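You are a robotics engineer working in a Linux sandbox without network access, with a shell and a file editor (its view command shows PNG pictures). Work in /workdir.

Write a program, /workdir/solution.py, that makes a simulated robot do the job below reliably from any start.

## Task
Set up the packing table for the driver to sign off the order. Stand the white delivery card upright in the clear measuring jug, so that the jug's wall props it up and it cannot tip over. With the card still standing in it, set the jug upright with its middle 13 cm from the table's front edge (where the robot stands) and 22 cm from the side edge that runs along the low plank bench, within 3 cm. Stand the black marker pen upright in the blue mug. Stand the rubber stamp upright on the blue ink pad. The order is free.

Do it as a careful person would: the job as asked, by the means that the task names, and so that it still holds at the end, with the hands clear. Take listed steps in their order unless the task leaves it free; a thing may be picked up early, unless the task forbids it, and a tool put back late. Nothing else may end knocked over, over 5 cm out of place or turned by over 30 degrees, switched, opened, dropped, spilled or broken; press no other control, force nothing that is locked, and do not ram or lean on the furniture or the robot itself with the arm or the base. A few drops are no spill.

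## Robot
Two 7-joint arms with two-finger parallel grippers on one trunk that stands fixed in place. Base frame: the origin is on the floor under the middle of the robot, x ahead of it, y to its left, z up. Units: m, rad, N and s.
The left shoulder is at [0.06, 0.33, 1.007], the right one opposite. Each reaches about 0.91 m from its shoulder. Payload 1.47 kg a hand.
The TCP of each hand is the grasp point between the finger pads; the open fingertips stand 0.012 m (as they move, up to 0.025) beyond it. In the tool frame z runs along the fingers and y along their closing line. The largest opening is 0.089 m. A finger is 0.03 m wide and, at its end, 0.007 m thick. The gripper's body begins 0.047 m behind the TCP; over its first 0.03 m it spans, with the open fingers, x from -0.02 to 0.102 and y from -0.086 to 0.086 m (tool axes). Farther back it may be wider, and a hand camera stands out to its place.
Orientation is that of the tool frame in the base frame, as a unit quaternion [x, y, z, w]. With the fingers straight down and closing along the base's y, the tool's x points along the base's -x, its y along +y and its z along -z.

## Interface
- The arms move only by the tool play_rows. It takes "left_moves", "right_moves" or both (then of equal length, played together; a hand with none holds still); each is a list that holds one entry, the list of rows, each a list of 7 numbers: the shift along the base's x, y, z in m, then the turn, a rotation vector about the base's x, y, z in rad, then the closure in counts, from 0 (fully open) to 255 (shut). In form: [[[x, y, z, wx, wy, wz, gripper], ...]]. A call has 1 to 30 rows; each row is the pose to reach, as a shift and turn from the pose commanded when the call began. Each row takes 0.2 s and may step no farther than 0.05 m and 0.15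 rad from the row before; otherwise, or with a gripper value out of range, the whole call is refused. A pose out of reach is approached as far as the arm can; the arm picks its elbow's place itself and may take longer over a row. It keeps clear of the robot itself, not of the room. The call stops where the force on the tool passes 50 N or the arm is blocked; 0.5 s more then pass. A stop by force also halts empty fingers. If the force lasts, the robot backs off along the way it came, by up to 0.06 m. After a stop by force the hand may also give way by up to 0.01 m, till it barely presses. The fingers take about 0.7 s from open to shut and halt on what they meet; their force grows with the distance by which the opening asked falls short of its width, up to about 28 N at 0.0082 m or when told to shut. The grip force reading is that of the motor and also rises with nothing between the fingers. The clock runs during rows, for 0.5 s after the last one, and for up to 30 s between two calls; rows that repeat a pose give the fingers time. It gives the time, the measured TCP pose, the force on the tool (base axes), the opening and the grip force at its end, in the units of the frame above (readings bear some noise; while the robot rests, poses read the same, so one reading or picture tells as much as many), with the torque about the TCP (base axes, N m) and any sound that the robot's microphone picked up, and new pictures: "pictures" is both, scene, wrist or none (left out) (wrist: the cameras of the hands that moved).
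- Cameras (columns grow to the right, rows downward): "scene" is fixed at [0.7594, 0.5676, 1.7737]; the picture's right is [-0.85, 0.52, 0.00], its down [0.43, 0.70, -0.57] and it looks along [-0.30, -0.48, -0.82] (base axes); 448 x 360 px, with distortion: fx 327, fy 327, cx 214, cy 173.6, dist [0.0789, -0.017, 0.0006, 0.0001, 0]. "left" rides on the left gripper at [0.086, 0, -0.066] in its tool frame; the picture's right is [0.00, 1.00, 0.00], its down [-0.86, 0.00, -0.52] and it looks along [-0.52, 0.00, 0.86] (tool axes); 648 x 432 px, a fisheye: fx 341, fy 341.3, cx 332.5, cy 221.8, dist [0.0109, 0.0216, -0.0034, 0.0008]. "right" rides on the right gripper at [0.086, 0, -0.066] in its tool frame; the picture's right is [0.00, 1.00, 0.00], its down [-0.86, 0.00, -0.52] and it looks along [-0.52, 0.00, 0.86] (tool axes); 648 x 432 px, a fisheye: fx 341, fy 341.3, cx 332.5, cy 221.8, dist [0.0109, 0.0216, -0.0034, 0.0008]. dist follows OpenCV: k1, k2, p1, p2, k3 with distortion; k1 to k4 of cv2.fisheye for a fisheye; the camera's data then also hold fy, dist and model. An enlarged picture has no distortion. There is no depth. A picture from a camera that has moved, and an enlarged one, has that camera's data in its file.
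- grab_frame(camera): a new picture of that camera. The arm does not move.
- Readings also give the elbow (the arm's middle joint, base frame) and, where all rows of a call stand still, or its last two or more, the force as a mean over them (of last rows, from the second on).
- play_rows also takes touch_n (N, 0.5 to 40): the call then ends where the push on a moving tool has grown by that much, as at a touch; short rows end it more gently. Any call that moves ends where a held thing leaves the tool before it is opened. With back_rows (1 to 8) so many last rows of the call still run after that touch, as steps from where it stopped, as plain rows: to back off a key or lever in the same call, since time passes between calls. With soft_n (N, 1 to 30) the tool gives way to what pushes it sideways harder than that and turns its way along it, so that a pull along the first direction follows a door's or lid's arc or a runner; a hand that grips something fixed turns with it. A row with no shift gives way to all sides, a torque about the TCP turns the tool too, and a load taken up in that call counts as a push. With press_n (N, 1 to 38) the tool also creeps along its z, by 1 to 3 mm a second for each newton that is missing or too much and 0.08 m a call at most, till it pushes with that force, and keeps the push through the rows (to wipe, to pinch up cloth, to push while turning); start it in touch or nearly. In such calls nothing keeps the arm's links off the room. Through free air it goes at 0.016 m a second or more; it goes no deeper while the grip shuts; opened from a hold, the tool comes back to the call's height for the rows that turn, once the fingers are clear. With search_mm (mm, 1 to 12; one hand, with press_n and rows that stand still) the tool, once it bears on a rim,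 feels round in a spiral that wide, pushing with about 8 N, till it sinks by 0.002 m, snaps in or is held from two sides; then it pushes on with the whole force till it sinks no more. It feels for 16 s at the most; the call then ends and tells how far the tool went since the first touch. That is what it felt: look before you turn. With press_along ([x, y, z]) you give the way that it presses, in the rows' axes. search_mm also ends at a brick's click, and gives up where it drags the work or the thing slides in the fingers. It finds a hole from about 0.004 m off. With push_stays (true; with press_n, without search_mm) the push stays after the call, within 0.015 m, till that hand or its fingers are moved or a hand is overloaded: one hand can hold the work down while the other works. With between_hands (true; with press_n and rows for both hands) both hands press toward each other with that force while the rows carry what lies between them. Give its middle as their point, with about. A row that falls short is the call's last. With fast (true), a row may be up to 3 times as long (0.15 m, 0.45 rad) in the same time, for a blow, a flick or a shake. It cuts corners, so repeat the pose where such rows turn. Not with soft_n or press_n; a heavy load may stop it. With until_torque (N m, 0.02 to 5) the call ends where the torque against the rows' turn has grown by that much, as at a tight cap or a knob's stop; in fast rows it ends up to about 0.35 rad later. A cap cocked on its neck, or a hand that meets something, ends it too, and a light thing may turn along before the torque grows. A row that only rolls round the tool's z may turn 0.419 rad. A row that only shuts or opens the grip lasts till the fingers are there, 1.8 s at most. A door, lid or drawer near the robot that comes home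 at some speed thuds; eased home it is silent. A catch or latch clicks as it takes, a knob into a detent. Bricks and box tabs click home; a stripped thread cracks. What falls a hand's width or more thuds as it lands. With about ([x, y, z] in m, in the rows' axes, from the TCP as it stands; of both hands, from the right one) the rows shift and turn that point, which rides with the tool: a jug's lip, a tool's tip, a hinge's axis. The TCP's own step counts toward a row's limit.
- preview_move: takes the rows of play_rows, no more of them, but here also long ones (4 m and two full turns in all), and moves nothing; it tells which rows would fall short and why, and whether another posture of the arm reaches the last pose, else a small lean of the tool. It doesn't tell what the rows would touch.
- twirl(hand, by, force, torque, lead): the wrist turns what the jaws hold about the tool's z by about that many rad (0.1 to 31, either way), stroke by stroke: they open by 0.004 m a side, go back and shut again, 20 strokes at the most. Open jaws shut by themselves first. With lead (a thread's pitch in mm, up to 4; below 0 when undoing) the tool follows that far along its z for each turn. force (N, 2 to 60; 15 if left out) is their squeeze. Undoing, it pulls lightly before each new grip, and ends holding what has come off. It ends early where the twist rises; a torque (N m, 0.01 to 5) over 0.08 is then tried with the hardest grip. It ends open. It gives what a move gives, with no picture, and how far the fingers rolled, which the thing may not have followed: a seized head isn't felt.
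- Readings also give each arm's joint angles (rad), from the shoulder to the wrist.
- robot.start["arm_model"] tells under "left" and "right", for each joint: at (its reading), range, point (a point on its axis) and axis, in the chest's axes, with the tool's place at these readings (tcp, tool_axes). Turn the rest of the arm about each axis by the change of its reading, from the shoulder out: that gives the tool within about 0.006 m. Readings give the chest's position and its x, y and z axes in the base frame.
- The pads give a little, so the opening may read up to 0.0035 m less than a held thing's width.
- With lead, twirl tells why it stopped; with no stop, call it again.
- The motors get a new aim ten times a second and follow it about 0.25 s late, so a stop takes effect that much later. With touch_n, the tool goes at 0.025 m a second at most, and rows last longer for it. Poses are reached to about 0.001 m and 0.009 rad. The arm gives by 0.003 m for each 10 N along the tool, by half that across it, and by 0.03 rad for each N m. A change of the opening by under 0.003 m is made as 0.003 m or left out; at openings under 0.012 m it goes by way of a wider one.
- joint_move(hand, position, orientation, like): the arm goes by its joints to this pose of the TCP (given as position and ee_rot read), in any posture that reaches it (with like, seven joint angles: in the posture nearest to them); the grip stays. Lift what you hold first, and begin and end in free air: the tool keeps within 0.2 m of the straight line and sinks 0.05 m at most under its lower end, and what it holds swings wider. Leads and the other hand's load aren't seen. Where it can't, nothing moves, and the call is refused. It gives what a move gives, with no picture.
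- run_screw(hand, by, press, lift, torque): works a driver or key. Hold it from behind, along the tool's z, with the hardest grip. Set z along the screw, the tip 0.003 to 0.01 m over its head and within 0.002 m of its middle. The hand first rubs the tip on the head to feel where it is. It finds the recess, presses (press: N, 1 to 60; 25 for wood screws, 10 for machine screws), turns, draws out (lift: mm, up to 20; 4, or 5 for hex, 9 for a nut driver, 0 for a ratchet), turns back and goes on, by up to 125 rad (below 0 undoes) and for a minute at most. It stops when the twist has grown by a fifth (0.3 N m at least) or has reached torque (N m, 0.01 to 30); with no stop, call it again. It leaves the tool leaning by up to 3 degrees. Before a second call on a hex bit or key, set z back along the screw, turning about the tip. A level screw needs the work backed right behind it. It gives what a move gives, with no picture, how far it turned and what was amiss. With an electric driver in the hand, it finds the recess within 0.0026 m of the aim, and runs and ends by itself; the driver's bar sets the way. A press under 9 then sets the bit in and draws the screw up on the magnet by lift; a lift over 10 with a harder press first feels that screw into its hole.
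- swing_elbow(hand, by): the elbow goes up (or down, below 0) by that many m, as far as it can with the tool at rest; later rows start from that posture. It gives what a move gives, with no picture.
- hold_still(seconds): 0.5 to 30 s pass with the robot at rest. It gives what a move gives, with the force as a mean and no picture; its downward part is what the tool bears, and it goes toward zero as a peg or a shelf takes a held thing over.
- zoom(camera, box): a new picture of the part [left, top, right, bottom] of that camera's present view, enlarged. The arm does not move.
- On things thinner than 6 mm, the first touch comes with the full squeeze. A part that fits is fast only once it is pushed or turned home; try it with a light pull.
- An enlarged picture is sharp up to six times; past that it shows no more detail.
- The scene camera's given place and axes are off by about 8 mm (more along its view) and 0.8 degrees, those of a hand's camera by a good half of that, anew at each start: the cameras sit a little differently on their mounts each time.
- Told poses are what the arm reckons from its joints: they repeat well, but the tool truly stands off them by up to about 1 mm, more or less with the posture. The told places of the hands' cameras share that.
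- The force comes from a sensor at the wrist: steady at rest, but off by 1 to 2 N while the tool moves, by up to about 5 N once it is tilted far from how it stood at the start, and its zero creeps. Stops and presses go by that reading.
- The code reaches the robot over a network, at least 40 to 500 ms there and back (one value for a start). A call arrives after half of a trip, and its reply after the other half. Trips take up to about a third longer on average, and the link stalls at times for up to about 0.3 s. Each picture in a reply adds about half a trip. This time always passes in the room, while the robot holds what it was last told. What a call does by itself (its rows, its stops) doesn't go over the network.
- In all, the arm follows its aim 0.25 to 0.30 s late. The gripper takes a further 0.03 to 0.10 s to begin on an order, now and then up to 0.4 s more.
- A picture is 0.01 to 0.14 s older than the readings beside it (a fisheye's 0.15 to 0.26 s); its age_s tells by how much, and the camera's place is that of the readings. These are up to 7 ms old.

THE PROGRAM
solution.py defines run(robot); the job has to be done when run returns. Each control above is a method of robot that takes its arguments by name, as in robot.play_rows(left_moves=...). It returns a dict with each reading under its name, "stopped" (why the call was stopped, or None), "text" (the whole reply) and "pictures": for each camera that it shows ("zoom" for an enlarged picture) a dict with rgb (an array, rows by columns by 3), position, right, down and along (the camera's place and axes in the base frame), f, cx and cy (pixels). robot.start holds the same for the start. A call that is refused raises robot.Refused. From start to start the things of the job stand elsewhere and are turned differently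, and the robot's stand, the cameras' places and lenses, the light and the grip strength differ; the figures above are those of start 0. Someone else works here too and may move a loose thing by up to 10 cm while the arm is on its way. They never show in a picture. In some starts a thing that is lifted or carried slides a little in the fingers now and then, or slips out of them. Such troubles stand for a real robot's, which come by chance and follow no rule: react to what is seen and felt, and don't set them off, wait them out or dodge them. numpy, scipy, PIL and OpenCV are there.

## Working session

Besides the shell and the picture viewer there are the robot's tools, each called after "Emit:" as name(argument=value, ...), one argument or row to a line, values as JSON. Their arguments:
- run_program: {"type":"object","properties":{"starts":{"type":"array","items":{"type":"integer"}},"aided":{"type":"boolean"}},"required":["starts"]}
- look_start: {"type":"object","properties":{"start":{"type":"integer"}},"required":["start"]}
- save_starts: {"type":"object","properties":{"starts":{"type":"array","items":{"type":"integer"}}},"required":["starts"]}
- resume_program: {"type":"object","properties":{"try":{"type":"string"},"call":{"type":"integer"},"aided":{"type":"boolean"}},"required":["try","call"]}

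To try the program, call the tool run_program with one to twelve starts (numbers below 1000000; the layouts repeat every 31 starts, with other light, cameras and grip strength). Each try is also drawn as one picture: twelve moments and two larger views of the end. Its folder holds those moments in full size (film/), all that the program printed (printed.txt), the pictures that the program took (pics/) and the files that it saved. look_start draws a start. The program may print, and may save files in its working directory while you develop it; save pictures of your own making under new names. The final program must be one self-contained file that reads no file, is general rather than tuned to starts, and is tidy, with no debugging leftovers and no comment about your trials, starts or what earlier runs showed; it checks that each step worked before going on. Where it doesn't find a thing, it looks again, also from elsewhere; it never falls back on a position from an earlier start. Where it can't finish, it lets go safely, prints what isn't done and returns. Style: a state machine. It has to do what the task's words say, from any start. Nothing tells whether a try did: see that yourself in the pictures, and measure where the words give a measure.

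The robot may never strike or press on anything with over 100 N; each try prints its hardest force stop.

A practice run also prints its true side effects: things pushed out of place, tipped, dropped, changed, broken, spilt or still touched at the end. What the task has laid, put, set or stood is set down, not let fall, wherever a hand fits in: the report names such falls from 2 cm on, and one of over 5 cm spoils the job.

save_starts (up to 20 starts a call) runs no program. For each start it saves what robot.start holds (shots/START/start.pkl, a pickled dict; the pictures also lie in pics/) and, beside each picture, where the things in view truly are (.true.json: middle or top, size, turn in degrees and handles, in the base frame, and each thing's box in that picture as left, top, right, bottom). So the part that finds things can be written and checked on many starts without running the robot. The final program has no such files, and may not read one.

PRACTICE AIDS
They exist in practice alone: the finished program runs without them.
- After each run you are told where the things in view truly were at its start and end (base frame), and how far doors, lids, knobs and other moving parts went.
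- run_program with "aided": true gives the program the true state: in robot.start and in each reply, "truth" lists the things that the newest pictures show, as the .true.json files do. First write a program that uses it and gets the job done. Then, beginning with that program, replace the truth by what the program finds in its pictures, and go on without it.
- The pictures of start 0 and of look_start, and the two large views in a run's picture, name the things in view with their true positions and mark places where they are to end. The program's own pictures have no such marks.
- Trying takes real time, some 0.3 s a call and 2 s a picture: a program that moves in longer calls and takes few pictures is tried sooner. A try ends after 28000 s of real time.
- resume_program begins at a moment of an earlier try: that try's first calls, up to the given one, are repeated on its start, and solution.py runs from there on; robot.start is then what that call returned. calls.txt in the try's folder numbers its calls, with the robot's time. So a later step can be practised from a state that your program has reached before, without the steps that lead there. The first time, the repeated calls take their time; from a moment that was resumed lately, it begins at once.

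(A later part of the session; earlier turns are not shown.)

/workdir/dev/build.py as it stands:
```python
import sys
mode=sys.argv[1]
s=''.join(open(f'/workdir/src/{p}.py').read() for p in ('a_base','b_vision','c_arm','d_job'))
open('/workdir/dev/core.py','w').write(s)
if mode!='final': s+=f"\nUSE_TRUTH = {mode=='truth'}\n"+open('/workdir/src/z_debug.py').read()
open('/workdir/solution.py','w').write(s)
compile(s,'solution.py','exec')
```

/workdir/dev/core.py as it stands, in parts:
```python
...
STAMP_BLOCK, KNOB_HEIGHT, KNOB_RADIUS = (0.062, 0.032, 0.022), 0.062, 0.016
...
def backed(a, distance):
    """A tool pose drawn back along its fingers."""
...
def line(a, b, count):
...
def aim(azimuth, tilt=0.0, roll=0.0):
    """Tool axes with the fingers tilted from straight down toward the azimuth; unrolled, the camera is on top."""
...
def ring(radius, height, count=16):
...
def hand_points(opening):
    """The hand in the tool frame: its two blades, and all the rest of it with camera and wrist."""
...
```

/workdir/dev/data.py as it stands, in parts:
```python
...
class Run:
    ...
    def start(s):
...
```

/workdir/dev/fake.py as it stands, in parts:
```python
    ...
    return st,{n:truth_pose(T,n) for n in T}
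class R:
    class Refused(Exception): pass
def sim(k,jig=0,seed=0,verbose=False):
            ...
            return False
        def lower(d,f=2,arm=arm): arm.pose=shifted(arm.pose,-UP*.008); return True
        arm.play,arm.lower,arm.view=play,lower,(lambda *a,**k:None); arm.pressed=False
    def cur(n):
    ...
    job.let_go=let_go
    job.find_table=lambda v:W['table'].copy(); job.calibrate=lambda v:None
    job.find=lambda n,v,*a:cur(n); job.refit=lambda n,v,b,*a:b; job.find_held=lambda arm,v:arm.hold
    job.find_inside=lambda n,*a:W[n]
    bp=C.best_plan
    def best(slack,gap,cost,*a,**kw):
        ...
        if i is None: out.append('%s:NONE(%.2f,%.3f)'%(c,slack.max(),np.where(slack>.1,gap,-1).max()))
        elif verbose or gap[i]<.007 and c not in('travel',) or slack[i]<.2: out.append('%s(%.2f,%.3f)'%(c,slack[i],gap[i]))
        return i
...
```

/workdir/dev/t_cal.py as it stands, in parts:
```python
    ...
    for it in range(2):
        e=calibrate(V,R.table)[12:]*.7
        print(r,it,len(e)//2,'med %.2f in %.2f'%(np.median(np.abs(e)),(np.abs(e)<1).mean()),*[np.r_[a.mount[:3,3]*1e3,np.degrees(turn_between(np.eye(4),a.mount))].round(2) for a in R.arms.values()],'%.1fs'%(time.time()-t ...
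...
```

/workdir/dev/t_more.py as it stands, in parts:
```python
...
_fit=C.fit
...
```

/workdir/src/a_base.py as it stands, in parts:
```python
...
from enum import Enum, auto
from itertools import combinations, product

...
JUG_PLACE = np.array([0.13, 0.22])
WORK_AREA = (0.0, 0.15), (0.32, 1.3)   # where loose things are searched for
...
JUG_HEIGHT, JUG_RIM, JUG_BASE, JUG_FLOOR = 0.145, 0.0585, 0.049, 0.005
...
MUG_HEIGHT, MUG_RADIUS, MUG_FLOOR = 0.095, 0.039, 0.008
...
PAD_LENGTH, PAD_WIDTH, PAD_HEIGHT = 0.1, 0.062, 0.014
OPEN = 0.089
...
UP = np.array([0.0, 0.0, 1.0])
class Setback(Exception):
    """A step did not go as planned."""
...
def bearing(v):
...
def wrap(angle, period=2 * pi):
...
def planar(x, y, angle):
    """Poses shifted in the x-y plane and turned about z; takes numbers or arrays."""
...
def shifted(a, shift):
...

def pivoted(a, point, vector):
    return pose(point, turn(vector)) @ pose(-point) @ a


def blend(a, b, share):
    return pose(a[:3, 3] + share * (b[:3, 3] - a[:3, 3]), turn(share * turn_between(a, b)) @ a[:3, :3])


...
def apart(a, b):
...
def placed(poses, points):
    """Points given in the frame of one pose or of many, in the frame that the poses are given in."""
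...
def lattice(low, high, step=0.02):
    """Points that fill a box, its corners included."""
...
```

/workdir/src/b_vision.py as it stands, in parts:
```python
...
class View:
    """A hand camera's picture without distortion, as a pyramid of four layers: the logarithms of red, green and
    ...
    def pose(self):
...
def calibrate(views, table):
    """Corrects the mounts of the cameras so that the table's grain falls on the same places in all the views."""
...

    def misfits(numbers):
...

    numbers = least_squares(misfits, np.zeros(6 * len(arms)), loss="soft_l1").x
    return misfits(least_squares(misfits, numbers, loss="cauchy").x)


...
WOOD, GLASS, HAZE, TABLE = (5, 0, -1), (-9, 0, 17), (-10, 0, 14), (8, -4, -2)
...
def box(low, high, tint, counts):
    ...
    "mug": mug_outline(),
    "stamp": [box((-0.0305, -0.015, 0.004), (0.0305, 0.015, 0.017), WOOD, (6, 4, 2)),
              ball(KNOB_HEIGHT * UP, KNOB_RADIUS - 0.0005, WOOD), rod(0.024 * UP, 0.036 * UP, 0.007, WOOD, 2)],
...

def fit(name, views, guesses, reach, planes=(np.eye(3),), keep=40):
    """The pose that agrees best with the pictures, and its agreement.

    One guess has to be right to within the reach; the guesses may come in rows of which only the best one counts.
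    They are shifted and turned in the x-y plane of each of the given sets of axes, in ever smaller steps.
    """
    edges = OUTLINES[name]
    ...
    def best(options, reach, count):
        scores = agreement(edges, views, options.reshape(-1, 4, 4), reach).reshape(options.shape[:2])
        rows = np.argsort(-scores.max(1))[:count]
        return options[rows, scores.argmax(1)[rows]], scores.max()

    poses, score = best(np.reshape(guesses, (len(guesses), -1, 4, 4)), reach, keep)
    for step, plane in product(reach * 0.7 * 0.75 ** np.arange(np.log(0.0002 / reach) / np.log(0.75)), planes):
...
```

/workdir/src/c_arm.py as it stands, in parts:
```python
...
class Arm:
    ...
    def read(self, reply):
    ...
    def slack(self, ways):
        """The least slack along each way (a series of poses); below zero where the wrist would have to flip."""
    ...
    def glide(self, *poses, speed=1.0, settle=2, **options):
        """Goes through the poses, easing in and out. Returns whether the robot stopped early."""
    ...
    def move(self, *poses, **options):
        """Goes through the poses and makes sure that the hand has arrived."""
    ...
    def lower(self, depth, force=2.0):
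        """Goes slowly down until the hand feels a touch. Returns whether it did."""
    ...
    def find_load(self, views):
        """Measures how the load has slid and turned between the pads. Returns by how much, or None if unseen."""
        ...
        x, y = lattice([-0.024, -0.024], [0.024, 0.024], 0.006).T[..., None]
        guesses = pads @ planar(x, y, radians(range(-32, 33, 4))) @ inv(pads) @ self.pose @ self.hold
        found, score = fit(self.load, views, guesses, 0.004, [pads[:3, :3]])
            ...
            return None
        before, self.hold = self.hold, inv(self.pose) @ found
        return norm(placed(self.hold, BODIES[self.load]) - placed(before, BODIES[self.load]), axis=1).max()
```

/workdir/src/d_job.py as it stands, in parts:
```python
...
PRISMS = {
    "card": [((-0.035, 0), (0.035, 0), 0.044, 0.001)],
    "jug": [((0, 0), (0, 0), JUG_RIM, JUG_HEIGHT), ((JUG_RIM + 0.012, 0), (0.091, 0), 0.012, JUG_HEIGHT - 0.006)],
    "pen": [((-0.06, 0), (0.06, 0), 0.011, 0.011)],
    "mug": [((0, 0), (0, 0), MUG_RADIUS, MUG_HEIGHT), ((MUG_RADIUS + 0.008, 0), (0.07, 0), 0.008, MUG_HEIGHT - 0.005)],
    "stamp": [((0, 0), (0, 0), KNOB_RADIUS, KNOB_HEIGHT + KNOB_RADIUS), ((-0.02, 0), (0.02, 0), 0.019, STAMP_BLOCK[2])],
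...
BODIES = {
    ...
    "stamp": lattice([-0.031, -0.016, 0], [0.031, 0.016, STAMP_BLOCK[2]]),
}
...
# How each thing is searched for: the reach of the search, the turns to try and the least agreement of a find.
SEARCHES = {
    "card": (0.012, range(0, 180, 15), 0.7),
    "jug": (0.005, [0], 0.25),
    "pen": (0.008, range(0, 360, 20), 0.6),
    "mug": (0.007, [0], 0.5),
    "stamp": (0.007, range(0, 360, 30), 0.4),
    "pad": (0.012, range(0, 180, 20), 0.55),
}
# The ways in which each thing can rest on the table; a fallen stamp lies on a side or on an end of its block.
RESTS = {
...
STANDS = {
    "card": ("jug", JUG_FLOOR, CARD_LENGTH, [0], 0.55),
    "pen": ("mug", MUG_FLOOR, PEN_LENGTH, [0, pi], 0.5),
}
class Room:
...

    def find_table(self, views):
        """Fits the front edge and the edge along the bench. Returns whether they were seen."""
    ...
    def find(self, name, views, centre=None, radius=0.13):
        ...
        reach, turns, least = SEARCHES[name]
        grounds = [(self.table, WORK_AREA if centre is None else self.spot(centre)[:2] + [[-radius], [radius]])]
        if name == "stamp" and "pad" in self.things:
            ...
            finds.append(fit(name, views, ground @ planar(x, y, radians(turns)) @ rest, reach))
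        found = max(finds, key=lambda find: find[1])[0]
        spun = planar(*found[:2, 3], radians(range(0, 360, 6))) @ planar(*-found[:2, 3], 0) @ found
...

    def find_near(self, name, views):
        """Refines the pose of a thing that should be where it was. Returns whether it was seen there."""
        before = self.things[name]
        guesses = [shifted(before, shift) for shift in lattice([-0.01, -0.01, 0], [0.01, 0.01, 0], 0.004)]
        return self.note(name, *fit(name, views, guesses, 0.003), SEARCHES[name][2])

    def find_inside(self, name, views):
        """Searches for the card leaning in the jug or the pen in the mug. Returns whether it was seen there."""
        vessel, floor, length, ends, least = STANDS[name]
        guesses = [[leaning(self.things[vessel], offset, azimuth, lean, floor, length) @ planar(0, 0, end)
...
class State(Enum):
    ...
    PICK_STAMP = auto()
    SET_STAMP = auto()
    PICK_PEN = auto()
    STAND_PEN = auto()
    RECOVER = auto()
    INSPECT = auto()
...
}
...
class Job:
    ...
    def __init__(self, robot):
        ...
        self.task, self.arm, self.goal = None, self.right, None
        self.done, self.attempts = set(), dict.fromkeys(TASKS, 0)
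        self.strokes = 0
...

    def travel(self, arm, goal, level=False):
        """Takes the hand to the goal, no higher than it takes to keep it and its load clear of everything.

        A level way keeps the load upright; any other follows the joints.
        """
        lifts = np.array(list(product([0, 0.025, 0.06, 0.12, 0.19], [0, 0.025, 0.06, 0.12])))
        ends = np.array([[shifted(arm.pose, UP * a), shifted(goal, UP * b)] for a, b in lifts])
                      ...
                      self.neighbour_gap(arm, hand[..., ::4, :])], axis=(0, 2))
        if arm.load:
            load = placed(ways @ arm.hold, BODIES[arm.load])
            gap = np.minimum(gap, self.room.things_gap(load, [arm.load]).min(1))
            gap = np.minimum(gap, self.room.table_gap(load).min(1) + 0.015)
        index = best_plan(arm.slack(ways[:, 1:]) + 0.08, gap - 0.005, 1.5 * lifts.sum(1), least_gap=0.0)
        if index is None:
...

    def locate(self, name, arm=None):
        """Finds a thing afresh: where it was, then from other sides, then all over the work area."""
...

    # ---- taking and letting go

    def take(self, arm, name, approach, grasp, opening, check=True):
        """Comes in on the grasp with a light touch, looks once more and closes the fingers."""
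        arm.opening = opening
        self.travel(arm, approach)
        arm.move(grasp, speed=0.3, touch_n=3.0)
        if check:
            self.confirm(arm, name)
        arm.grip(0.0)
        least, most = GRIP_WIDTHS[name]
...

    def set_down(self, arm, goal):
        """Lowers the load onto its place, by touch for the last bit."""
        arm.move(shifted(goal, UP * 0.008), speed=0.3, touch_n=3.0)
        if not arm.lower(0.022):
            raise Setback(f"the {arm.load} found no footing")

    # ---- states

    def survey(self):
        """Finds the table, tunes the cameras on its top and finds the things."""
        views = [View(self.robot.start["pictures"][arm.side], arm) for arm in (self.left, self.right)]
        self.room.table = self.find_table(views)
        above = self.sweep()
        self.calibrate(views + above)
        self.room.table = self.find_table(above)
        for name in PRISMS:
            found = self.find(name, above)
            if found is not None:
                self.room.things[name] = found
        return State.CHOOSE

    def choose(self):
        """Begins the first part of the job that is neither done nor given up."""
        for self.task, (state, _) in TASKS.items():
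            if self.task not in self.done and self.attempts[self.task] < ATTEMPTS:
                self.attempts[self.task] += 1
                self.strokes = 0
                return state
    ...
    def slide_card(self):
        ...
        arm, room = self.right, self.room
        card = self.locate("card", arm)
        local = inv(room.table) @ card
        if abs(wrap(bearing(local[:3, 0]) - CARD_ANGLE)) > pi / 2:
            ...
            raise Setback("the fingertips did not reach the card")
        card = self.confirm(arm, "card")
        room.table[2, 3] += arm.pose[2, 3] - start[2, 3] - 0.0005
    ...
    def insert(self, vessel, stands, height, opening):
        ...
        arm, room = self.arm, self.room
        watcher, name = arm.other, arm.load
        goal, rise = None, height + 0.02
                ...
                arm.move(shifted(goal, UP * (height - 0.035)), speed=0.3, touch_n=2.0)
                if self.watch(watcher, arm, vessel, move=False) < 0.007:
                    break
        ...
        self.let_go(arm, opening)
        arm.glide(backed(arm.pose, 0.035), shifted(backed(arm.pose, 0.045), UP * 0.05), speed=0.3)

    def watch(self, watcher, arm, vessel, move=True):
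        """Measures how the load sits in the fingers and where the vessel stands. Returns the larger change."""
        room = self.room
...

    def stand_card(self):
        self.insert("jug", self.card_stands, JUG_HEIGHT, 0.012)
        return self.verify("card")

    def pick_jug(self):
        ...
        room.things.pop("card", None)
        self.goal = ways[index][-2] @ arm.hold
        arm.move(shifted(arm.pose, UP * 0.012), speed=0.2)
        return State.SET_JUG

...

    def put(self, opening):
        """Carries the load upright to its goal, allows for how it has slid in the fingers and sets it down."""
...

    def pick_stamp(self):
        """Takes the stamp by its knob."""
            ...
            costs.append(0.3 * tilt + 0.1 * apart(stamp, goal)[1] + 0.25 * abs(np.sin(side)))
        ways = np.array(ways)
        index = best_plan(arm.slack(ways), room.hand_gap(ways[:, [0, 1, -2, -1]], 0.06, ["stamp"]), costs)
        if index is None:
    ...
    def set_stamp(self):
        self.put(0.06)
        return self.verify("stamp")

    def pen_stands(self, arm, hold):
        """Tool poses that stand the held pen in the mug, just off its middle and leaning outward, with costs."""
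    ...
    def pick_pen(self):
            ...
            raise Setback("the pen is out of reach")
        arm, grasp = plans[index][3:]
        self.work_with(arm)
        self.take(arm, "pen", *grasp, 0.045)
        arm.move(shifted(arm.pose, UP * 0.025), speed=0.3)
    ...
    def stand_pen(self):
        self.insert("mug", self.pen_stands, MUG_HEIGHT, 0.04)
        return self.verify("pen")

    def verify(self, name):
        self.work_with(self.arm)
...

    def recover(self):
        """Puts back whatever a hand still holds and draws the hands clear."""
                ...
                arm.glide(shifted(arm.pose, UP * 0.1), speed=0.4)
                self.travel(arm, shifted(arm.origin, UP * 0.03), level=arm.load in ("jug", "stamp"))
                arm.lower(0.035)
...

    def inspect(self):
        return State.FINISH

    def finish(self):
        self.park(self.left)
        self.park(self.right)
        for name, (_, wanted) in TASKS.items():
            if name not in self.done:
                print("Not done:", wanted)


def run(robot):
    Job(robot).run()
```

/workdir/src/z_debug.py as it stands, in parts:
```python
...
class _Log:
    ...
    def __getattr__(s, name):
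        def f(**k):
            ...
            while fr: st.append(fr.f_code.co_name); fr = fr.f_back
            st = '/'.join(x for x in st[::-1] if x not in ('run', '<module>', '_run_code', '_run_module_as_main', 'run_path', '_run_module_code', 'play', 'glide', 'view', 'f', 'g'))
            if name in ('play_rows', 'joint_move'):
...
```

View /workdir/view/a.png

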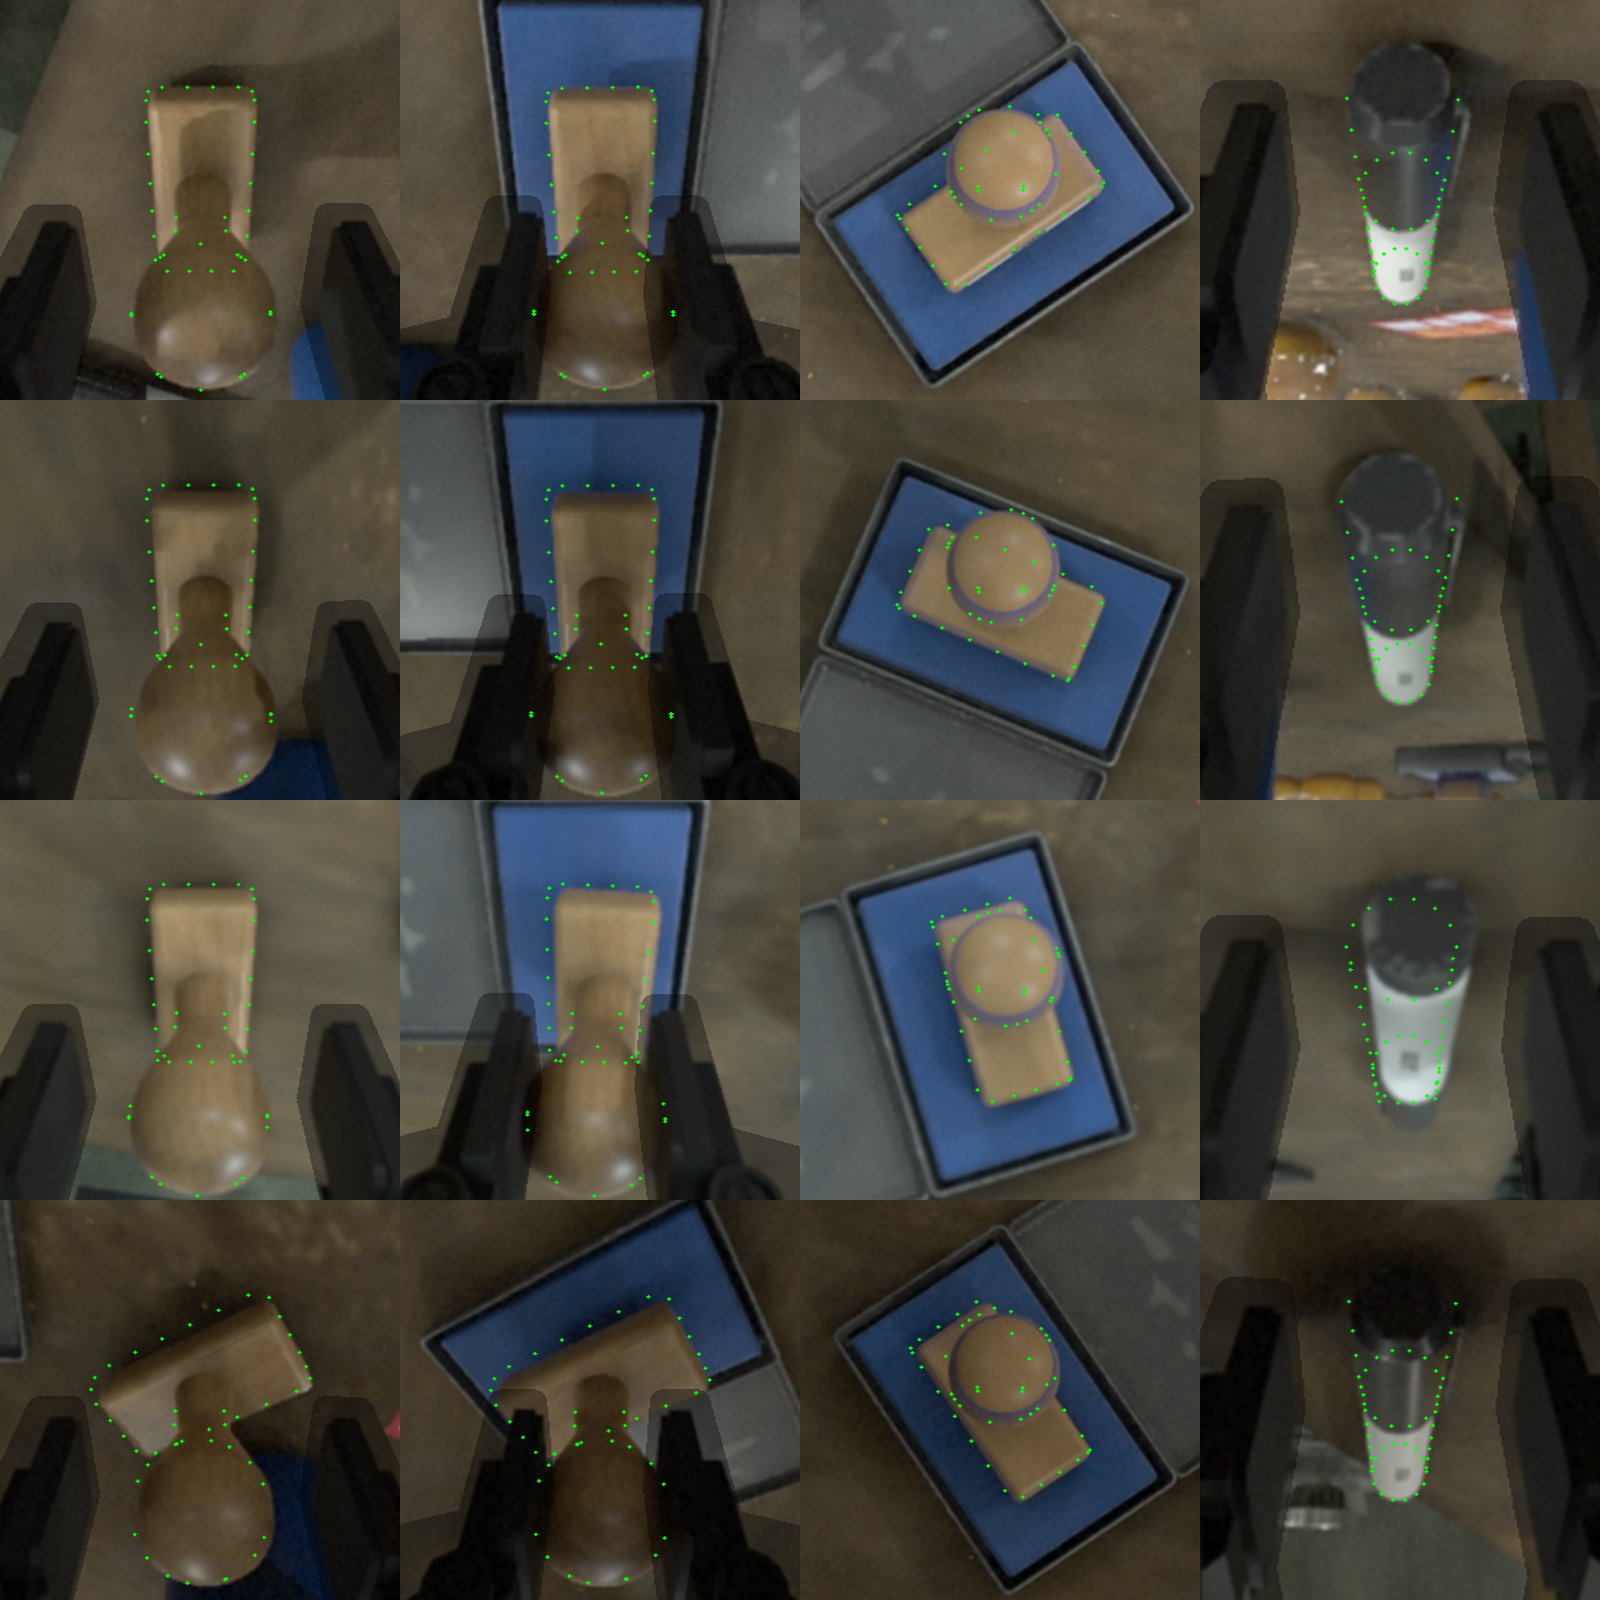

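```bash
cd /workdir && python3 - <<'E'
p='/workdir/src/b_vision.py'; s=open(p).read()
s=s.replace("box((-0.0305, -0.015, 0.004), (0.0305, 0.015, 0.017), WOOD, (6, 4, 2))","box((-0.03, -0.0145, 0.005), (0.03, 0.0145, 0.0165), WOOD, (6, 4, 2))")
s=s.replace("planes=(np.eye(3),), keep=40):","planes=(np.eye(3),), expected=None):")
s=s.replace('''    They are shifted and turned in the x-y plane of each of the given sets of axes, in ever smaller steps.
''','''    They are shifted and turned in the x-y plane of each of the given sets of axes, in ever smaller steps. Where a
    pose is expected, straying from it costs a little.
''')
s=s.replace('''        rows = np.argsort(-scores.max(1))[:count]''','''        if expected is not None:
            scores -= 6 * norm(placed(options - expected, edges["point"][::6]), axis=-1).mean(-1)
        rows = np.argsort(-scores.max(1))[:count]''')
s=s.replace("-1, 4, 4)), reach, keep)","-1, 4, 4)), reach, 40)")
s=s.replace("    return misfits(least_squares(misfits, numbers, loss=\"cauchy\").x)","    misfits(least_squares(misfits, numbers, loss=\"cauchy\").x)")
open(p,'w').write(s)

p='/workdir/src/c_arm.py'; s=open(p).read()
a=s.index("        guesses = pads @ planar("); b=s.index("        before, self.hold")
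s=s[:a]+'''        expected = self.pose @ self.hold
        guesses = pads @ planar(x, y, radians(range(-32, 33, 4))) @ inv(pads) @ expected
        found, score = fit(self.load, views, guesses, 0.004, [pads[:3, :3]], expected)
        if score < 0.3:
            return None
'''+s[b:]
open(p,'w').write(s)

p='/workdir/src/d_job.py'; s=open(p).read()
def sub(a,b,new):
    global s
    i=s.index(a); j=s.index(b,i); s=s[:i]+new+s[j:]
sub("        grounds = [(self.table","        found = max(finds",'''        area = WORK_AREA if centre is None else self.spot(centre)[:2] + [[-radius], [radius]]
        x, y = lattice(*area, 1.6 * reach).T[..., None]
        grounds = self.table @ planar(x, y, radians(turns))
        if name == "stamp":
            grounds[..., 2, 3] += PAD_HEIGHT * self.over_pad(grounds[..., :3, 3])
        finds = [fit(name, views, grounds @ rest, reach) for rest in RESTS[name]]
''')
s=s.replace('''    def find_table(self, views):''','''    def over_pad(self, places, inset=0.0):
        if "pad" not in self.things:
            return False
        offsets = np.abs(placed(inv(self.things["pad"]), places)[..., :2])
        return (offsets < np.array([PAD_LENGTH, PAD_WIDTH]) / 2 - inset).all(-1)

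    def find_table(self, views):''')
s=s.replace("*fit(name, views, guesses, 0.003), SEARCHES[name][2])","*fit(name, views, guesses, 0.003, expected=before), 0.8 * SEARCHES[name][2])")
sub("SEARCHES = {","# The ways in which",'''SEARCHES = {
    "card": (0.012, range(0, 180, 15), 0.8),
    "jug": (0.005, [0], 0.4),
    "pen": (0.008, range(0, 360, 20), 0.6),
    "mug": (0.007, [0], 0.5),
    "stamp": (0.007, range(0, 360, 30), 0.45),
    "pad": (0.012, range(0, 180, 20), 0.62),
}
''')
s=s.replace('[0], 0.55),','[0], 0.5),').replace('[0, pi], 0.5),','[0, pi], 0.42),')

sub("    def locate(self","    # ---- taking and letting go",'''    def glimpses(self, name, arm=None):
        """Close pictures of the place where a thing was, each from another side."""
        target = placed(self.room.things[name], [0, 0, 0.06 if name in ("jug", "mug") else 0])
        arm = arm or self.nearest_arm(name)
        self.work_with(arm)
        arm.opening = OPEN
        for swing, slant, distance in ((0, 0, 0.28), (0.8, 0.2, 0.34), (-0.8, 0.2, 0.34)):
            self.look_down(arm, target, distance, swing, slant)
            yield arm.view(target, 0.5 * distance)

    def locate(self, name, arm=None):
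        """Finds a thing afresh: where it was, then from other sides, then all over the work area."""
        room = self.room
        for swing in (0.0, 0.4, None):
            if name in room.things:
                centre = room.things[name][:3, 3]
                for self.sight in self.glimpses(name, arm):
                    if room.find(name, [self.sight], centre):
                        return room.things[name]
                del room.things[name]
            if swing is not None:
                room.find(name, self.sweep(swing))
        raise Setback(f"the {name} is not to be seen")

    def confirm(self, name, view, tolerance=0.012):
        """Makes sure that a thing is still where it was seen. Returns its pose in this view."""
        room = self.room
        before = room.things[name]
        seen = room.find_near(name, [view])
        now, room.things[name] = room.things[name], before
        if not seen or norm(now[:3, 3] - before[:3, 3]) > tolerance:
            raise Setback(f"the {name} is no longer where it was")
        return now

    def holds(self, task):
        """Looks whether a part of the job is as it should be."""
        room = self.room
        if task == "jug":
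            return norm(room.spot(self.locate("jug")[:3, 3])[:2] - JUG_PLACE) < 0.015
        base = "pad" if task == "stamp" else STANDS[task][0]
        centre = self.locate(base)[:3, 3]
        for view in chain([self.sight], islice(self.glimpses(base), 1, None)):
            if task != "stamp" and room.find_inside(task, [view]):
                return True
            if task == "stamp" and room.find("stamp", [view], centre, 0.06):
                stamp = room.things["stamp"]
                if stamp[2, 2] > 0.9 and room.over_pad(placed(stamp, BODIES["stamp"]), -0.003).all():
                    return True
        return False

''')
s=s.replace("            self.confirm(arm, name)\n","            self.confirm(name, arm.view())\n")
s=s.replace('card = self.confirm(arm, "card")','card = self.confirm("card", arm.view())')
sub("    def set_down(self","    # ---- states",'''    def set_down(self, arm, goal):
        """Lowers the load onto its place by touch."""
        touched = arm.glide(shifted(goal, UP * 0.012), speed=0.3, touch_n=3.0) or arm.lower(0.03)
        if not touched or apart(arm.pose, goal)[0] > 0.02:
            raise Setback(f"the {arm.load} found no footing where it should")

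''')
sub("    def survey(self):","    def choose(self):",'''    def survey(self):
        """Finds the table, tunes the cameras on its top and finds the things."""
        room = self.room
        views = [View(self.robot.start["pictures"][arm.side], arm) for arm in (self.left, self.right)]
        for arm in (self.right, self.left):
            if not room.find_table(views):
                arm.move(shifted(arm.pose, [0.08, 0.1 * np.sign(arm.shoulder[1]), 0]))
                views.append(arm.view())
        if not room.find_table(views):
            raise Setback("the table is not to be seen")
        above = self.sweep()
        calibrate(views + above, room.table)
        calibrate(views + above, room.table)
        room.find_table(above)
        for name in reversed(PRISMS):
            room.find(name, above)
        return State.CHOOSE

''')
sub("    def watch(self","    def stand_card(self):",'''    def watch(self, arm, vessel, move=True):
        """Measures with the other hand's camera how the load sits in the fingers and where the vessel stands.
        Returns the larger change."""
        room, watcher = self.room, arm.other
        before = room.things[vessel][:3, 3]
        target = ((arm.pose @ arm.hold)[:3, 3] + before + 0.06 * UP) / 2
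        across = bearing(arm.pose[:3, 1] * np.sign(arm.pose[:3, 1] @ (target - watcher.shoulder)))
        watcher.opening = OPEN
        for swing, slant, distance in ((0, 50, 0.3), (25, 40, 0.36), (-25, 40, 0.36)):
            if move or swing:
                self.face(watcher, target, distance, across + radians(swing + np.array([0, -20, 20, -40, 40])),
                          radians([slant, slant - 10, slant + 10]))
            views = [watcher.view(target, 0.57 * distance)]
            slid = arm.find_load(views)
            if slid is not None and room.find(vessel, views, before):
                return max(slid, norm(room.things[vessel][:3, 3] - before))
        raise Setback(f"the {arm.load} or the {vessel} is not to be seen")

''')
s=s.replace("watcher, name = arm.other, arm.load","name = arm.load").replace("self.watch(watcher, arm, vessel","self.watch(arm, vessel")
sub("    def put(self","    def pick_stamp(self):",'''    def put(self, opening, base=None):
        """Carries the load to its goal, allows for how it has slid in the fingers and sets it down."""
        arm = self.arm
        self.travel(arm, shifted(self.goal, UP * 0.014) @ inv(arm.hold), level=True)
        view = arm.view()
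        if base:
            self.confirm(base, view, 0.008)
        arm.find_load([view])
        self.set_down(arm, self.goal @ inv(arm.hold))
        self.let_go(arm, opening)
        self.withdraw(arm)
        return State.CHECK

    def set_jug(self):
        return self.put(0.055)

''')
s=s.replace('''        self.put(0.06)
        return self.verify("stamp")''','''        return self.put(0.06, "pad")''')
s=s.replace('''        self.insert("jug", self.card_stands, JUG_HEIGHT, 0.012)
        return self.verify("card")''','''        return self.insert("jug", self.card_stands, JUG_HEIGHT, 0.012)''')
s=s.replace('''        self.insert("mug", self.pen_stands, MUG_HEIGHT, 0.04)
        return self.verify("pen")''','''        return self.insert("mug", self.pen_stands, MUG_HEIGHT, 0.04)''')
s=s.replace('''UP * 0.05), speed=0.3)

    def watch(''','''UP * 0.05), speed=0.3)
        return State.CHECK

    def watch(''')
sub("    def verify(self","    def recover(self):",'''    def check(self):
        if not self.holds(self.task):
            raise Setback(f"not seen: {TASKS[self.task][1]}")
        self.done.add(self.task)
        return State.CHOOSE

''')
sub("    def inspect(self):","    def finish(self):",'''    def inspect(self):
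        """Looks at each finished part once more, and takes up again what has not lasted."""
        for task in [task for task in TASKS if task in self.done - self.inspected]:
            self.done.remove(task)
            if not self.holds(task):
                raise Setback(f"no longer seen: {TASKS[task][1]}")
            self.done.add(task)
            self.inspected.add(task)
        return State.FINISH

''')
s=s.replace("    RECOVER = auto()","    CHECK = auto()\n    RECOVER = auto()")
s=s.replace("self.done, self.attempts = set(), dict.fromkeys(TASKS, 0)","self.done, self.inspected, self.attempts = set(), set(), dict.fromkeys(TASKS, 0)\n        self.sight = None            # the picture in which a thing was last located")
s=s.replace('''        card = self.locate("card", arm)
        local''','''        if "jug" not in room.things:
            self.locate("jug")
        card = self.locate("card", arm)
        local''')
s=s.replace("self.room.table_gap(load).min(1) + 0.015)","2.5 * self.room.table_gap(load).min(1))")
open(p,'w').write(s)
p='/workdir/src/a_base.py'; s=open(p).read()
s=s.replace("from itertools import combinations, product","from itertools import chain, combinations, islice, product")
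i=s.index("def pivoted("); j=s.index("def blend("); s=s[:i]+s[j:]
open(p,'w').write(s)

p='/workdir/src/z_debug.py'; s=open(p).read()
i=s.index("def run(robot):")
s=s[:i]+'''_fit, _last, _RB = fit, [None, 0], []
def fit(*a, **k):
    _last[:] = r = _fit(*a, **k); return r
def _spy(cls, meth):
    orig = getattr(cls, meth)
    def g(self, *a, **k):
        t0 = _time.process_time(); r = orig(self, *a, **k); P, s = _last
        n = 'table' if meth == 'find_table' else self.load if meth == 'find_load' else a[0]
        t = _RB[0].T.get(n); e = ''
        if t:
            c = placed(P, dict(stamp=[0, 0, .039], jug=[.015, 0, .0725], mug=[.019, 0, .0475], table=[.135, .75, 0]).get(n, [0, 0, 0]))
            e = 'err %s yaw %.0f' % ((1e3 * (c - t.get('centre', t.get('top')))).round().astype(int), np.degrees(wrap(bearing(P[:3, 0]) - radians(t['yaw'] + 90 * (n == 'table')), pi if n in ('card', 'stamp') else 2 * pi)))
        log('   see', meth, n, r if meth != 'find_load' else r is not None and round(r, 4), 's %.2f' % s, e, 'up %.2f' % P[2, 2], '%.0fs' % (_time.process_time() - t0))
        return r
    setattr(cls, meth, g)
for _m in ('find_table', 'find', 'find_near', 'find_inside'): _spy(Room, _m)
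_spy(Arm, 'find_load')
def run(robot):
    rb = _Log(robot); _RB.append(rb); job = rb.job = Job(rb)
    job.run()
    log('END', {n: (t.get('centre', t.get('top')), t.get('yaw'), t.get('tilt')) for n, t in rb.T.items()}, 'cpu %.0f' % _time.process_time())
'''
s=s.replace("'view', 'f', 'g')","'view', 'f', 'g', 'glimpses')")
open(p,'w').write(s)
E
sed -i 's/e=calibrate(V,R.table)\[12:\]\*.7/calibrate(V,R.table); e=np.zeros(2)/' dev/t_cal.py
python3 dev/build.py debug; python3 -m pyflakes solution.py 2>/dev/null | head; export OMP_NUM_THREADS=1; (python3 dev/t_more.py '009_start1*' > view/f0.txt 2>&1 & python3 dev/t_more.py '00[89]_start?' > view/f1.txt 2>&1; wait); cat view/f1.txt view/f0.txt | grep -o -E "(stamp|pen) [-0-9. ]+s[0-9.]+( neg [0-9.]+)?|^0.*" | tr '\n' '|' | sed 's/|00/\n00/g'; echo
```

```text
008_start2|stamp 1.7 0.0 -1 s0.61 neg 0.35|pen 2.3 1.1 1 s0.90 neg 0.45|stamp 5 -2 9 s0.58|pen 1 1 0 s0.88|pen 1 0 -2 s0.78|pen -1 1 -1 s0.86|pen 105 44 66 s0.48|stamp 1 -3 0 s0.65
009_start7|stamp 2.8 -1.6 2 s0.46 neg 0.31|pen 4.4 0.0 -0 s0.80 neg 0.45|stamp 1 -3 -4 s0.43|pen 1 -1 1 s0.94|pen 1 -1 -1 s0.85|pen -2 2 0 s0.49|pen 110 72 59 s0.48|stamp 32 -9 -16 s0.57
009_start8|stamp 0.0 -2.7 -3 s0.51 neg 0.34|pen 1.1 1.3 -0 s0.75 neg 0.54|stamp -0 -2 2 s0.52|pen 0 0 -1 s0.88|pen 1 -0 -2 s0.83|pen 2 -1 -1 s0.72|pen 165 52 62 s0.38|stamp -1 -3 0 s0.60
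009_start9|stamp 0.0 -2.5 1 s0.50 neg 0.29|pen 0.3 7.3 -1 s0.70 neg 0.43|pen 1 -2 1 s0.91|pen 1 -1 -0 s0.85|pen 1 0 -1 s0.69|pen 180 72 59 s0.49
009_start10|stamp -1.3 -2.4 0 s0.55 neg 0.32|pen -1.1 -1.4 -2 s0.51 neg 0.43|stamp 6 3 13 s0.34|pen -1 -1 0 s0.94|pen -1 -1 -0 s0.79|pen -2 -0 -1 s0.65|pen 113 122 65 s0.38|stamp 2 -1 0 s0.65
009_start11|stamp 1.0 -3.8 -0 s0.72 neg 0.28|pen -0.9 -3.3 -1 s0.72 neg 0.48|stamp 2 -5 -3 s0.46|pen 0 1 -2 s0.87|pen 1 -0 1 s0.83|pen 0 -0 -1 s0.83|pen 190 153 62 s0.46|stamp -2 -2 0 s0.67
009_start12|stamp 0.1 -1.4 1 s0.70 neg 0.33|pen 0.1 -4.0 -1 s0.78 neg 0.52|stamp 1 -1 7 s0.62|pen 2 -2 -1 s0.89|pen 1 -1 -3 s0.83|pen 1 -1 0 s0.86|pen 177 178 64 s0.43|stamp 2 -3 0 s0.66|
```

```bash
cd /workdir && python3 - <<'E'
p='/workdir/src/d_job.py'; s=open(p).read()
def sub(a,b,new):
    global s
    i=s.index(a); j=s.index(b,i); s=s[:i]+new+s[j:]
s=s.replace('''        found = max(finds, key=lambda find: find[1])[0]''','''        found = max(finds, key=lambda find: find[1] + 0.1 * find[0][2, 2])[0]''')
sub("    def find_near(self","    def find_inside(",'''    def find_near(self, name, views):
        """Refines the pose of a thing that should be where it was: on its ground, or in space if there are several
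        views. Returns whether it was seen there."""
        before = self.things[name]
        guesses = [shifted(before, shift) for shift in lattice([-0.01, -0.01, 0], [0.01, 0.01, 0], 0.004)]
        planes = [np.roll(np.eye(3), axis, 1) for axis in range(3 if len(views) > 1 else 1)]
        return self.note(name, *fit(name, views, guesses, 0.004, planes, before), 0.8 * SEARCHES[name][2])

''')
sub("        if arm.load:\n            load = placed(ways","        index = best_plan(arm.slack(ways[:, 1:])",'''        if arm.load:
            load = placed(ways @ arm.hold, BODIES[arm.load])
            load_gap = np.minimum(self.room.things_gap(load, [arm.load]), self.room.table_gap(load)).min(1)
            gap = np.minimum(gap, load_gap * (3 if level else 1))
''')
sub("    def pick_stamp(self):","        ways = np.array(ways)\n",'''    def pick_stamp(self):
        """Takes the stamp by its knob; if it has fallen over, with the fingers slanted so that they can right it."""
        room = self.room
        pad = self.locate("pad")
        if self.locate("stamp")[2, 2] < 0.9:
            views = list(self.glimpses("stamp"))
            room.find("stamp", views, room.things["stamp"][:3, 3], 0.06)
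            room.find_near("stamp", views)
        stamp = room.things["stamp"]
        arm = self.nearest_arm("stamp", "pad")
        self.work_with(arm)
        blades = np.vstack([hand_points(opening)[0] for opening in (0.06, 2 * KNOB_RADIUS)])
        ways, costs = [], []
        for side, tilt, roll in product(radians(range(0, 360, 30)), radians([0, 20, 40, 55, 65]), [0, pi]):
            grasp = stamp @ backed(pose(KNOB_HEIGHT * UP, aim(side, tilt, roll)), 0.004)
            sunk = max(0, placed(stamp, KNOB_HEIGHT * UP)[2] - KNOB_RADIUS + 0.002 - placed(grasp, blades)[:, 2].min())
            local = inv(stamp) @ shifted(grasp, UP * sunk * (stamp[2, 2] < 0.9))
            if stamp[2, 2] < 0.9 and sunk > 0.013:
                continue
            for twist in radians([0, 180, -15, 15, 165, 195]):
                goal = pad @ planar(0, 0, twist)
                ways.append([backed(stamp @ local, 0.06), *(np.array(line(stamp, goal, 4)) @ local),
                             backed(goal @ local, 0.06)])
                costs.append(0.3 * tilt + 0.1 * apart(stamp, goal)[1] + 0.25 * abs(np.sin(side))
                             + abs(np.sin(twist)) + 0.03 * roll)
        if not ways:
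            raise Setback("the stamp's knob cannot be got at")
''')
open(p,'w').write(s)
p='/workdir/dev/fake.py'; s=open(p).read()
i=s.index("    job.find_table=lambda"); j=s.index("    bp=C.best_plan")
s=s[:i]+'''    rm=job.room; C.View=lambda *a:None; C.calibrate=lambda *a:None
    def ft(v): rm.table=W['table'].copy(); return True
    def fd(n,*a): rm.things[n]=cur(n); return True
    rm.find_table=ft; rm.find=rm.find_inside=fd; rm.find_near=lambda *a:True
    for arm in(job.left,job.right): arm.find_load=lambda v:0.0
    if LIE:
        a=rng.uniform(0,2*pi); W['stamp']=planar(*W['stamp'][:2,3],a)@pose(UP*.82)@RESTS['stamp'][LIE]
'''+s[j:]
s=s.replace("class R:","import os; LIE=int(os.environ.get('LIE',0))\nclass R:").replace("arm.pose=shifted(arm.pose,-UP*.008)","arm.pose=shifted(arm.pose,-UP*(.012 if arm.load else .008))").replace("gap[i]<.007","gap[i]<.0055")
open(p,'w').write(s)
E
python3 dev/build.py debug; export OMP_NUM_THREADS=1; (LIE=1 python3 dev/fake.py 0 0 $(seq 0 15) > view/f0.txt 2>&1 & LIE=2 python3 dev/fake.py 0 1 $(seq 15 30) > view/f1.txt 2>&1; wait); cut -c1-200 view/f0.txt view/f1.txt
```

```text
0 4  | 
1 4  | 
2 3 pick_stamp:NONE(0.18,0.003) | PICK_STAMP: the stamp's knob is out of reach ; Not done: the stamp standing on the ink pad
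3 3 pick_stamp:NONE(0.21,-0.031) | PICK_STAMP: the stamp's knob is out of reach ; Not done: the stamp standing on the ink pad
4 4  | 
5 4 pick_stamp(0.12,0.027) | 
6 4  | 
7 4  | 
8 3 pick_stamp:NONE(-1.00,-1.000) | PICK_STAMP: the stamp's knob is out of reach ; Not done: the stamp standing on the ink pad
9 4  | 
10 4  | 
11 3 pick_stamp:NONE(-1.00,-1.000) | PICK_STAMP: the stamp's knob is out of reach ; Not done: the stamp standing on the ink pad
12 3 pick_stamp:NONE(0.08,-1.000) | PICK_STAMP: the stamp's knob is out of reach ; Not done: the stamp standing on the ink pad
13 4 pick_pen(0.13,0.006) | 
14 4  | 
15 4  | 
15 4  | 
16 3 pick_stamp:NONE(0.80,-0.003) | PICK_STAMP: the stamp's knob is out of reach ; Not done: the stamp standing on the ink pad
17 3 pick_stamp:NONE(0.00,-1.000) | PICK_STAMP: the stamp's knob is out of reach ; Not done: the stamp standing on the ink pad
18 2 pick_stamp:NONE(-1.00,-1.000) pick_pen:NONE(0.80,-0.007) | PICK_STAMP: the stamp's knob is out of reach ; PICK_PEN: the pen is out of reach ; Not done: the stamp standing on the ink pad ; Not don
19 3 pick_stamp:NONE(-1.00,-1.000) | PICK_STAMP: the stamp's knob is out of reach ; Not done: the stamp standing on the ink pad
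20 3 pick_stamp:NONE(0.37,-0.006) | PICK_STAMP: the stamp's knob is out of reach ; Not done: the stamp standing on the ink pad
21 3 pick_stamp:NONE(0.94,0.001) | PICK_STAMP: the stamp's knob is out of reach ; Not done: the stamp standing on the ink pad
22 3 pick_stamp:NONE(-1.00,-1.000) | PICK_STAMP: the stamp's knob is out of reach ; Not done: the stamp standing on the ink pad
23 3 pick_stamp:NONE(0.66,-0.020) | PICK_STAMP: the stamp's knob is out of reach ; Not done: the stamp standing on the ink pad
24 3 pick_stamp:NONE(-1.00,-1.000) | PICK_STAMP: the stamp's knob is out of reach ; Not done: the stamp standing on the ink pad
25 3 pick_stamp:NONE(0.29,0.002) | PICK_STAMP: the stamp's knob is out of reach ; Not done: the stamp standing on the ink pad
26 3 pick_stamp:NONE(-1.00,-1.000) | PICK_STAMP: the stamp's knob is out of reach ; Not done: the stamp standing on the ink pad
27 3 travel(0.14,0.029) pick_stamp:NONE(-1.00,-1.000) | PICK_STAMP: the stamp's knob is out of reach ; Not done: the stamp standing on the ink pad
28 4  | 
29 4 pick_stamp(0.10,0.007) | 
30 4 pick_stamp(0.15,0.019) | 
```

```bash
cd /workdir && python3 - <<'E'
p='/workdir/src/d_job.py'; s=open(p).read()
def sub(a,b,new):
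    global s
    i=s.index(a); j=s.index(b,i); s=s[:i]+new+s[j:]
sub("    def pick_stamp(self):","    def pen_stands(self",'''    def pick_stamp(self):
        """Takes the standing stamp by its knob."""
        room = self.room
        pad = self.locate("pad")
        stamp = self.locate("stamp")
        if stamp[2, 2] < 0.9:
            return State.RIGHT_STAMP
        arm = self.nearest_arm("stamp", "pad")
        ways, costs = [], []
        for side, tilt, twist in product(radians(range(0, 360, 30)), radians([0, 20, 40]), [0, pi]):
            local = backed(pose(KNOB_HEIGHT * UP, aim(side, tilt)), 0.004)
            goal = pad @ planar(0, 0, twist)
            ways.append([backed(stamp @ local, 0.06), *(np.array(line(stamp, goal, 4)) @ local),
                         backed(goal @ local, 0.06)])
            costs.append(0.3 * tilt + 0.1 * apart(stamp, goal)[1] + 0.25 * abs(np.sin(side)))
        ways = np.array(ways)
        index = best_plan(arm.slack(ways), room.hand_gap(ways[:, [0, 1, -2, -1]], 0.055, ["stamp"]), costs)
        if index is None:
            raise Setback("the stamp's knob is out of reach")
        self.take(arm, "stamp", *ways[index][:2], 0.055)
        self.goal = ways[index][-2] @ arm.hold
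        return State.SET_STAMP

    def set_stamp(self):
        self.put(0.055, "pad")
        return State.CHECK

    def right_stamp(self):
        """Takes the fallen stamp by its knob, with the fingers slanted along it, and stands it on a free place."""
        room = self.room
        views = list(self.glimpses("stamp"))
        if not (room.find("stamp", views, room.things["stamp"][:3, 3], 0.06) and room.find_near("stamp", views)):
            raise Setback("the fallen stamp cannot be made out")
        stamp, arm = room.things["stamp"], self.nearest_arm("stamp")
        knob = placed(stamp, KNOB_HEIGHT * UP)
        blades = np.vstack([hand_points(opening)[0] for opening in (0.055, 2 * KNOB_RADIUS)])
        places = lattice([0.06, -0.15], [0.18, 0.15], 0.06) + [0, room.spot(arm.shoulder)[1]]
        plans = []
        for tilt, roll in product(radians([0, 15, 30, 45]), [0, pi]):
            grasp = backed(pose(knob, aim(bearing(stamp[:3, 2]) + pi, tilt, roll)), 0.004)
            grasp = shifted(grasp, UP * max(0, knob[2] - KNOB_RADIUS + 0.002 - placed(grasp, blades)[:, 2].min()))
            local, pick = inv(stamp) @ grasp, [backed(grasp, 0.06), grasp]
            goals = np.array([room.on_table(x, y, radians(angle) - bearing(local[:3, 2]))
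                              for (x, y), angle in product(places, range(-60, 61, 20))])
            ways = [[goal @ local, backed(goal @ local, 0.06)] for goal in goals]
            slack = np.minimum(arm.slack([pick]), arm.slack(ways))
            gap = np.minimum(room.hand_gap([pick], 0.055, ["stamp"]), room.hand_gap(ways, 0.055, ["stamp"]))
            gap = np.minimum(gap, room.things_gap(placed(goals, ring(0.04, 0)), ["stamp"]))
            plans += [(a, b, norm(goal[:3, 3] - knob) - 0.3 * tilt, pick, goal) for a, b, goal in zip(slack, gap, goals)]
        index = best_plan(*np.array([plan[:3] for plan in plans]).T)
        if index is None:
            raise Setback("the fallen stamp is out of reach")
        pick, self.goal = plans[index][3:]
        self.take(arm, "stamp", *pick, 0.055)
        self.put(0.055)
        return State.PICK_STAMP

''')
s=s.replace("    SET_STAMP = auto()\n","    SET_STAMP = auto()\n    RIGHT_STAMP = auto()\n")
s=s.replace('''        self.withdraw(arm)
        return State.CHECK

    def set_jug(self):
        return self.put(0.055)
''','''        self.withdraw(arm)

    def set_jug(self):
        self.put(0.055)
        return State.CHECK
''')
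s=s.replace('''        self.travel(arm, shifted(self.goal, UP * 0.014) @ inv(arm.hold), level=True)''','''        arm.move(shifted(arm.pose, UP * 0.012), speed=0.2)
        self.travel(arm, shifted(self.goal, UP * 0.014) @ inv(arm.hold))''')
s=s.replace('''        self.goal = ways[index][-2] @ arm.hold
        arm.move(shifted(arm.pose, UP * 0.012), speed=0.2)
        return State.SET_JUG''','''        self.goal = ways[index][-2] @ arm.hold
        return State.SET_JUG''')
s=s.replace("def travel(self, arm, goal, level=False):","def travel(self, arm, goal):")
s=s.replace('''        A level way keeps the load upright; any other follows the joints.
        """
''','''        The way is straight for a load that has to stay level; otherwise it follows the joints.
        """
        level = arm.load in ("jug", "stamp") and (arm.pose @ arm.hold)[2, 2] > 0.9
''')
s=s.replace(', level=arm.load in ("jug", "stamp"))',')')
s=s.replace('''        arm.opening = opening
        self.travel(arm, approach)''','''        self.work_with(arm)
        arm.opening = opening
        self.travel(arm, approach)''')
s=s.replace('''        arm, grasp = plans[index][3:]
        self.work_with(arm)
''','''        arm, grasp = plans[index][3:]
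''')
open(p,'w').write(s)
E
python3 dev/build.py debug; export OMP_NUM_THREADS=1; (LIE=1 python3 dev/fake.py 0 0 $(seq 0 15) > view/f0.txt 2>&1 & LIE=2 python3 dev/fake.py 0 1 $(seq 15 30) > view/f1.txt 2>&1; wait); cut -c1-130 view/f0.txt view/f1.txt
```

```text
0 4  | 
1 4  | 
2 4  | 
3 4  | 
4 4  | 
5 4 right_stamp(0.19,0.029) | 
6 4  | 
7 4  | 
8 4 right_stamp(0.20,0.021) | 
9 4  | 
10 4  | 
11 3 right_stamp:NONE(0.65,-0.030) | RIGHT_STAMP: the fallen stamp is out of reach ; Not done: the stamp standing on the ink pad
12 4 right_stamp(0.12,0.011) | 
13 4 pick_pen(0.13,0.006) | 
14 4  | 
15 4 right_stamp(0.12,0.017) travel(0.20,0.039) | 
15 4  | 
16 4  | 
17 3 right_stamp:NONE(0.75,-0.012) | RIGHT_STAMP: the fallen stamp is out of reach ; Not done: the stamp standing on the ink pad
18 2 right_stamp:NONE(0.66,-0.011) pick_pen:NONE(0.80,-0.007) | RIGHT_STAMP: the fallen stamp is out of reach ; PICK_PEN: the pen 
19 4  | 
20 4 right_stamp(0.53,0.004) | 
21 3 right_stamp:NONE(0.87,0.003) | RIGHT_STAMP: the fallen stamp is out of reach ; Not done: the stamp standing on the ink pad
22 3 right_stamp:NONE(0.69,-0.018) | RIGHT_STAMP: the fallen stamp is out of reach ; Not done: the stamp standing on the ink pad
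23 3 right_stamp:NONE(1.03,-0.004) | RIGHT_STAMP: the fallen stamp is out of reach ; Not done: the stamp standing on the ink pad
24 3 right_stamp:NONE(0.17,-0.006) | RIGHT_STAMP: the fallen stamp is out of reach ; Not done: the stamp standing on the ink pad
25 4  | 
26 3 right_stamp:NONE(0.66,0.002) | RIGHT_STAMP: the fallen stamp is out of reach ; Not done: the stamp standing on the ink pad
27 3 travel(0.14,0.029) right_stamp:NONE(0.65,-0.008) | RIGHT_STAMP: the fallen stamp is out of reach ; Not done: the stamp standi
28 4  | 
29 4  | 
30 4 right_stamp(0.19,0.026) | 
```

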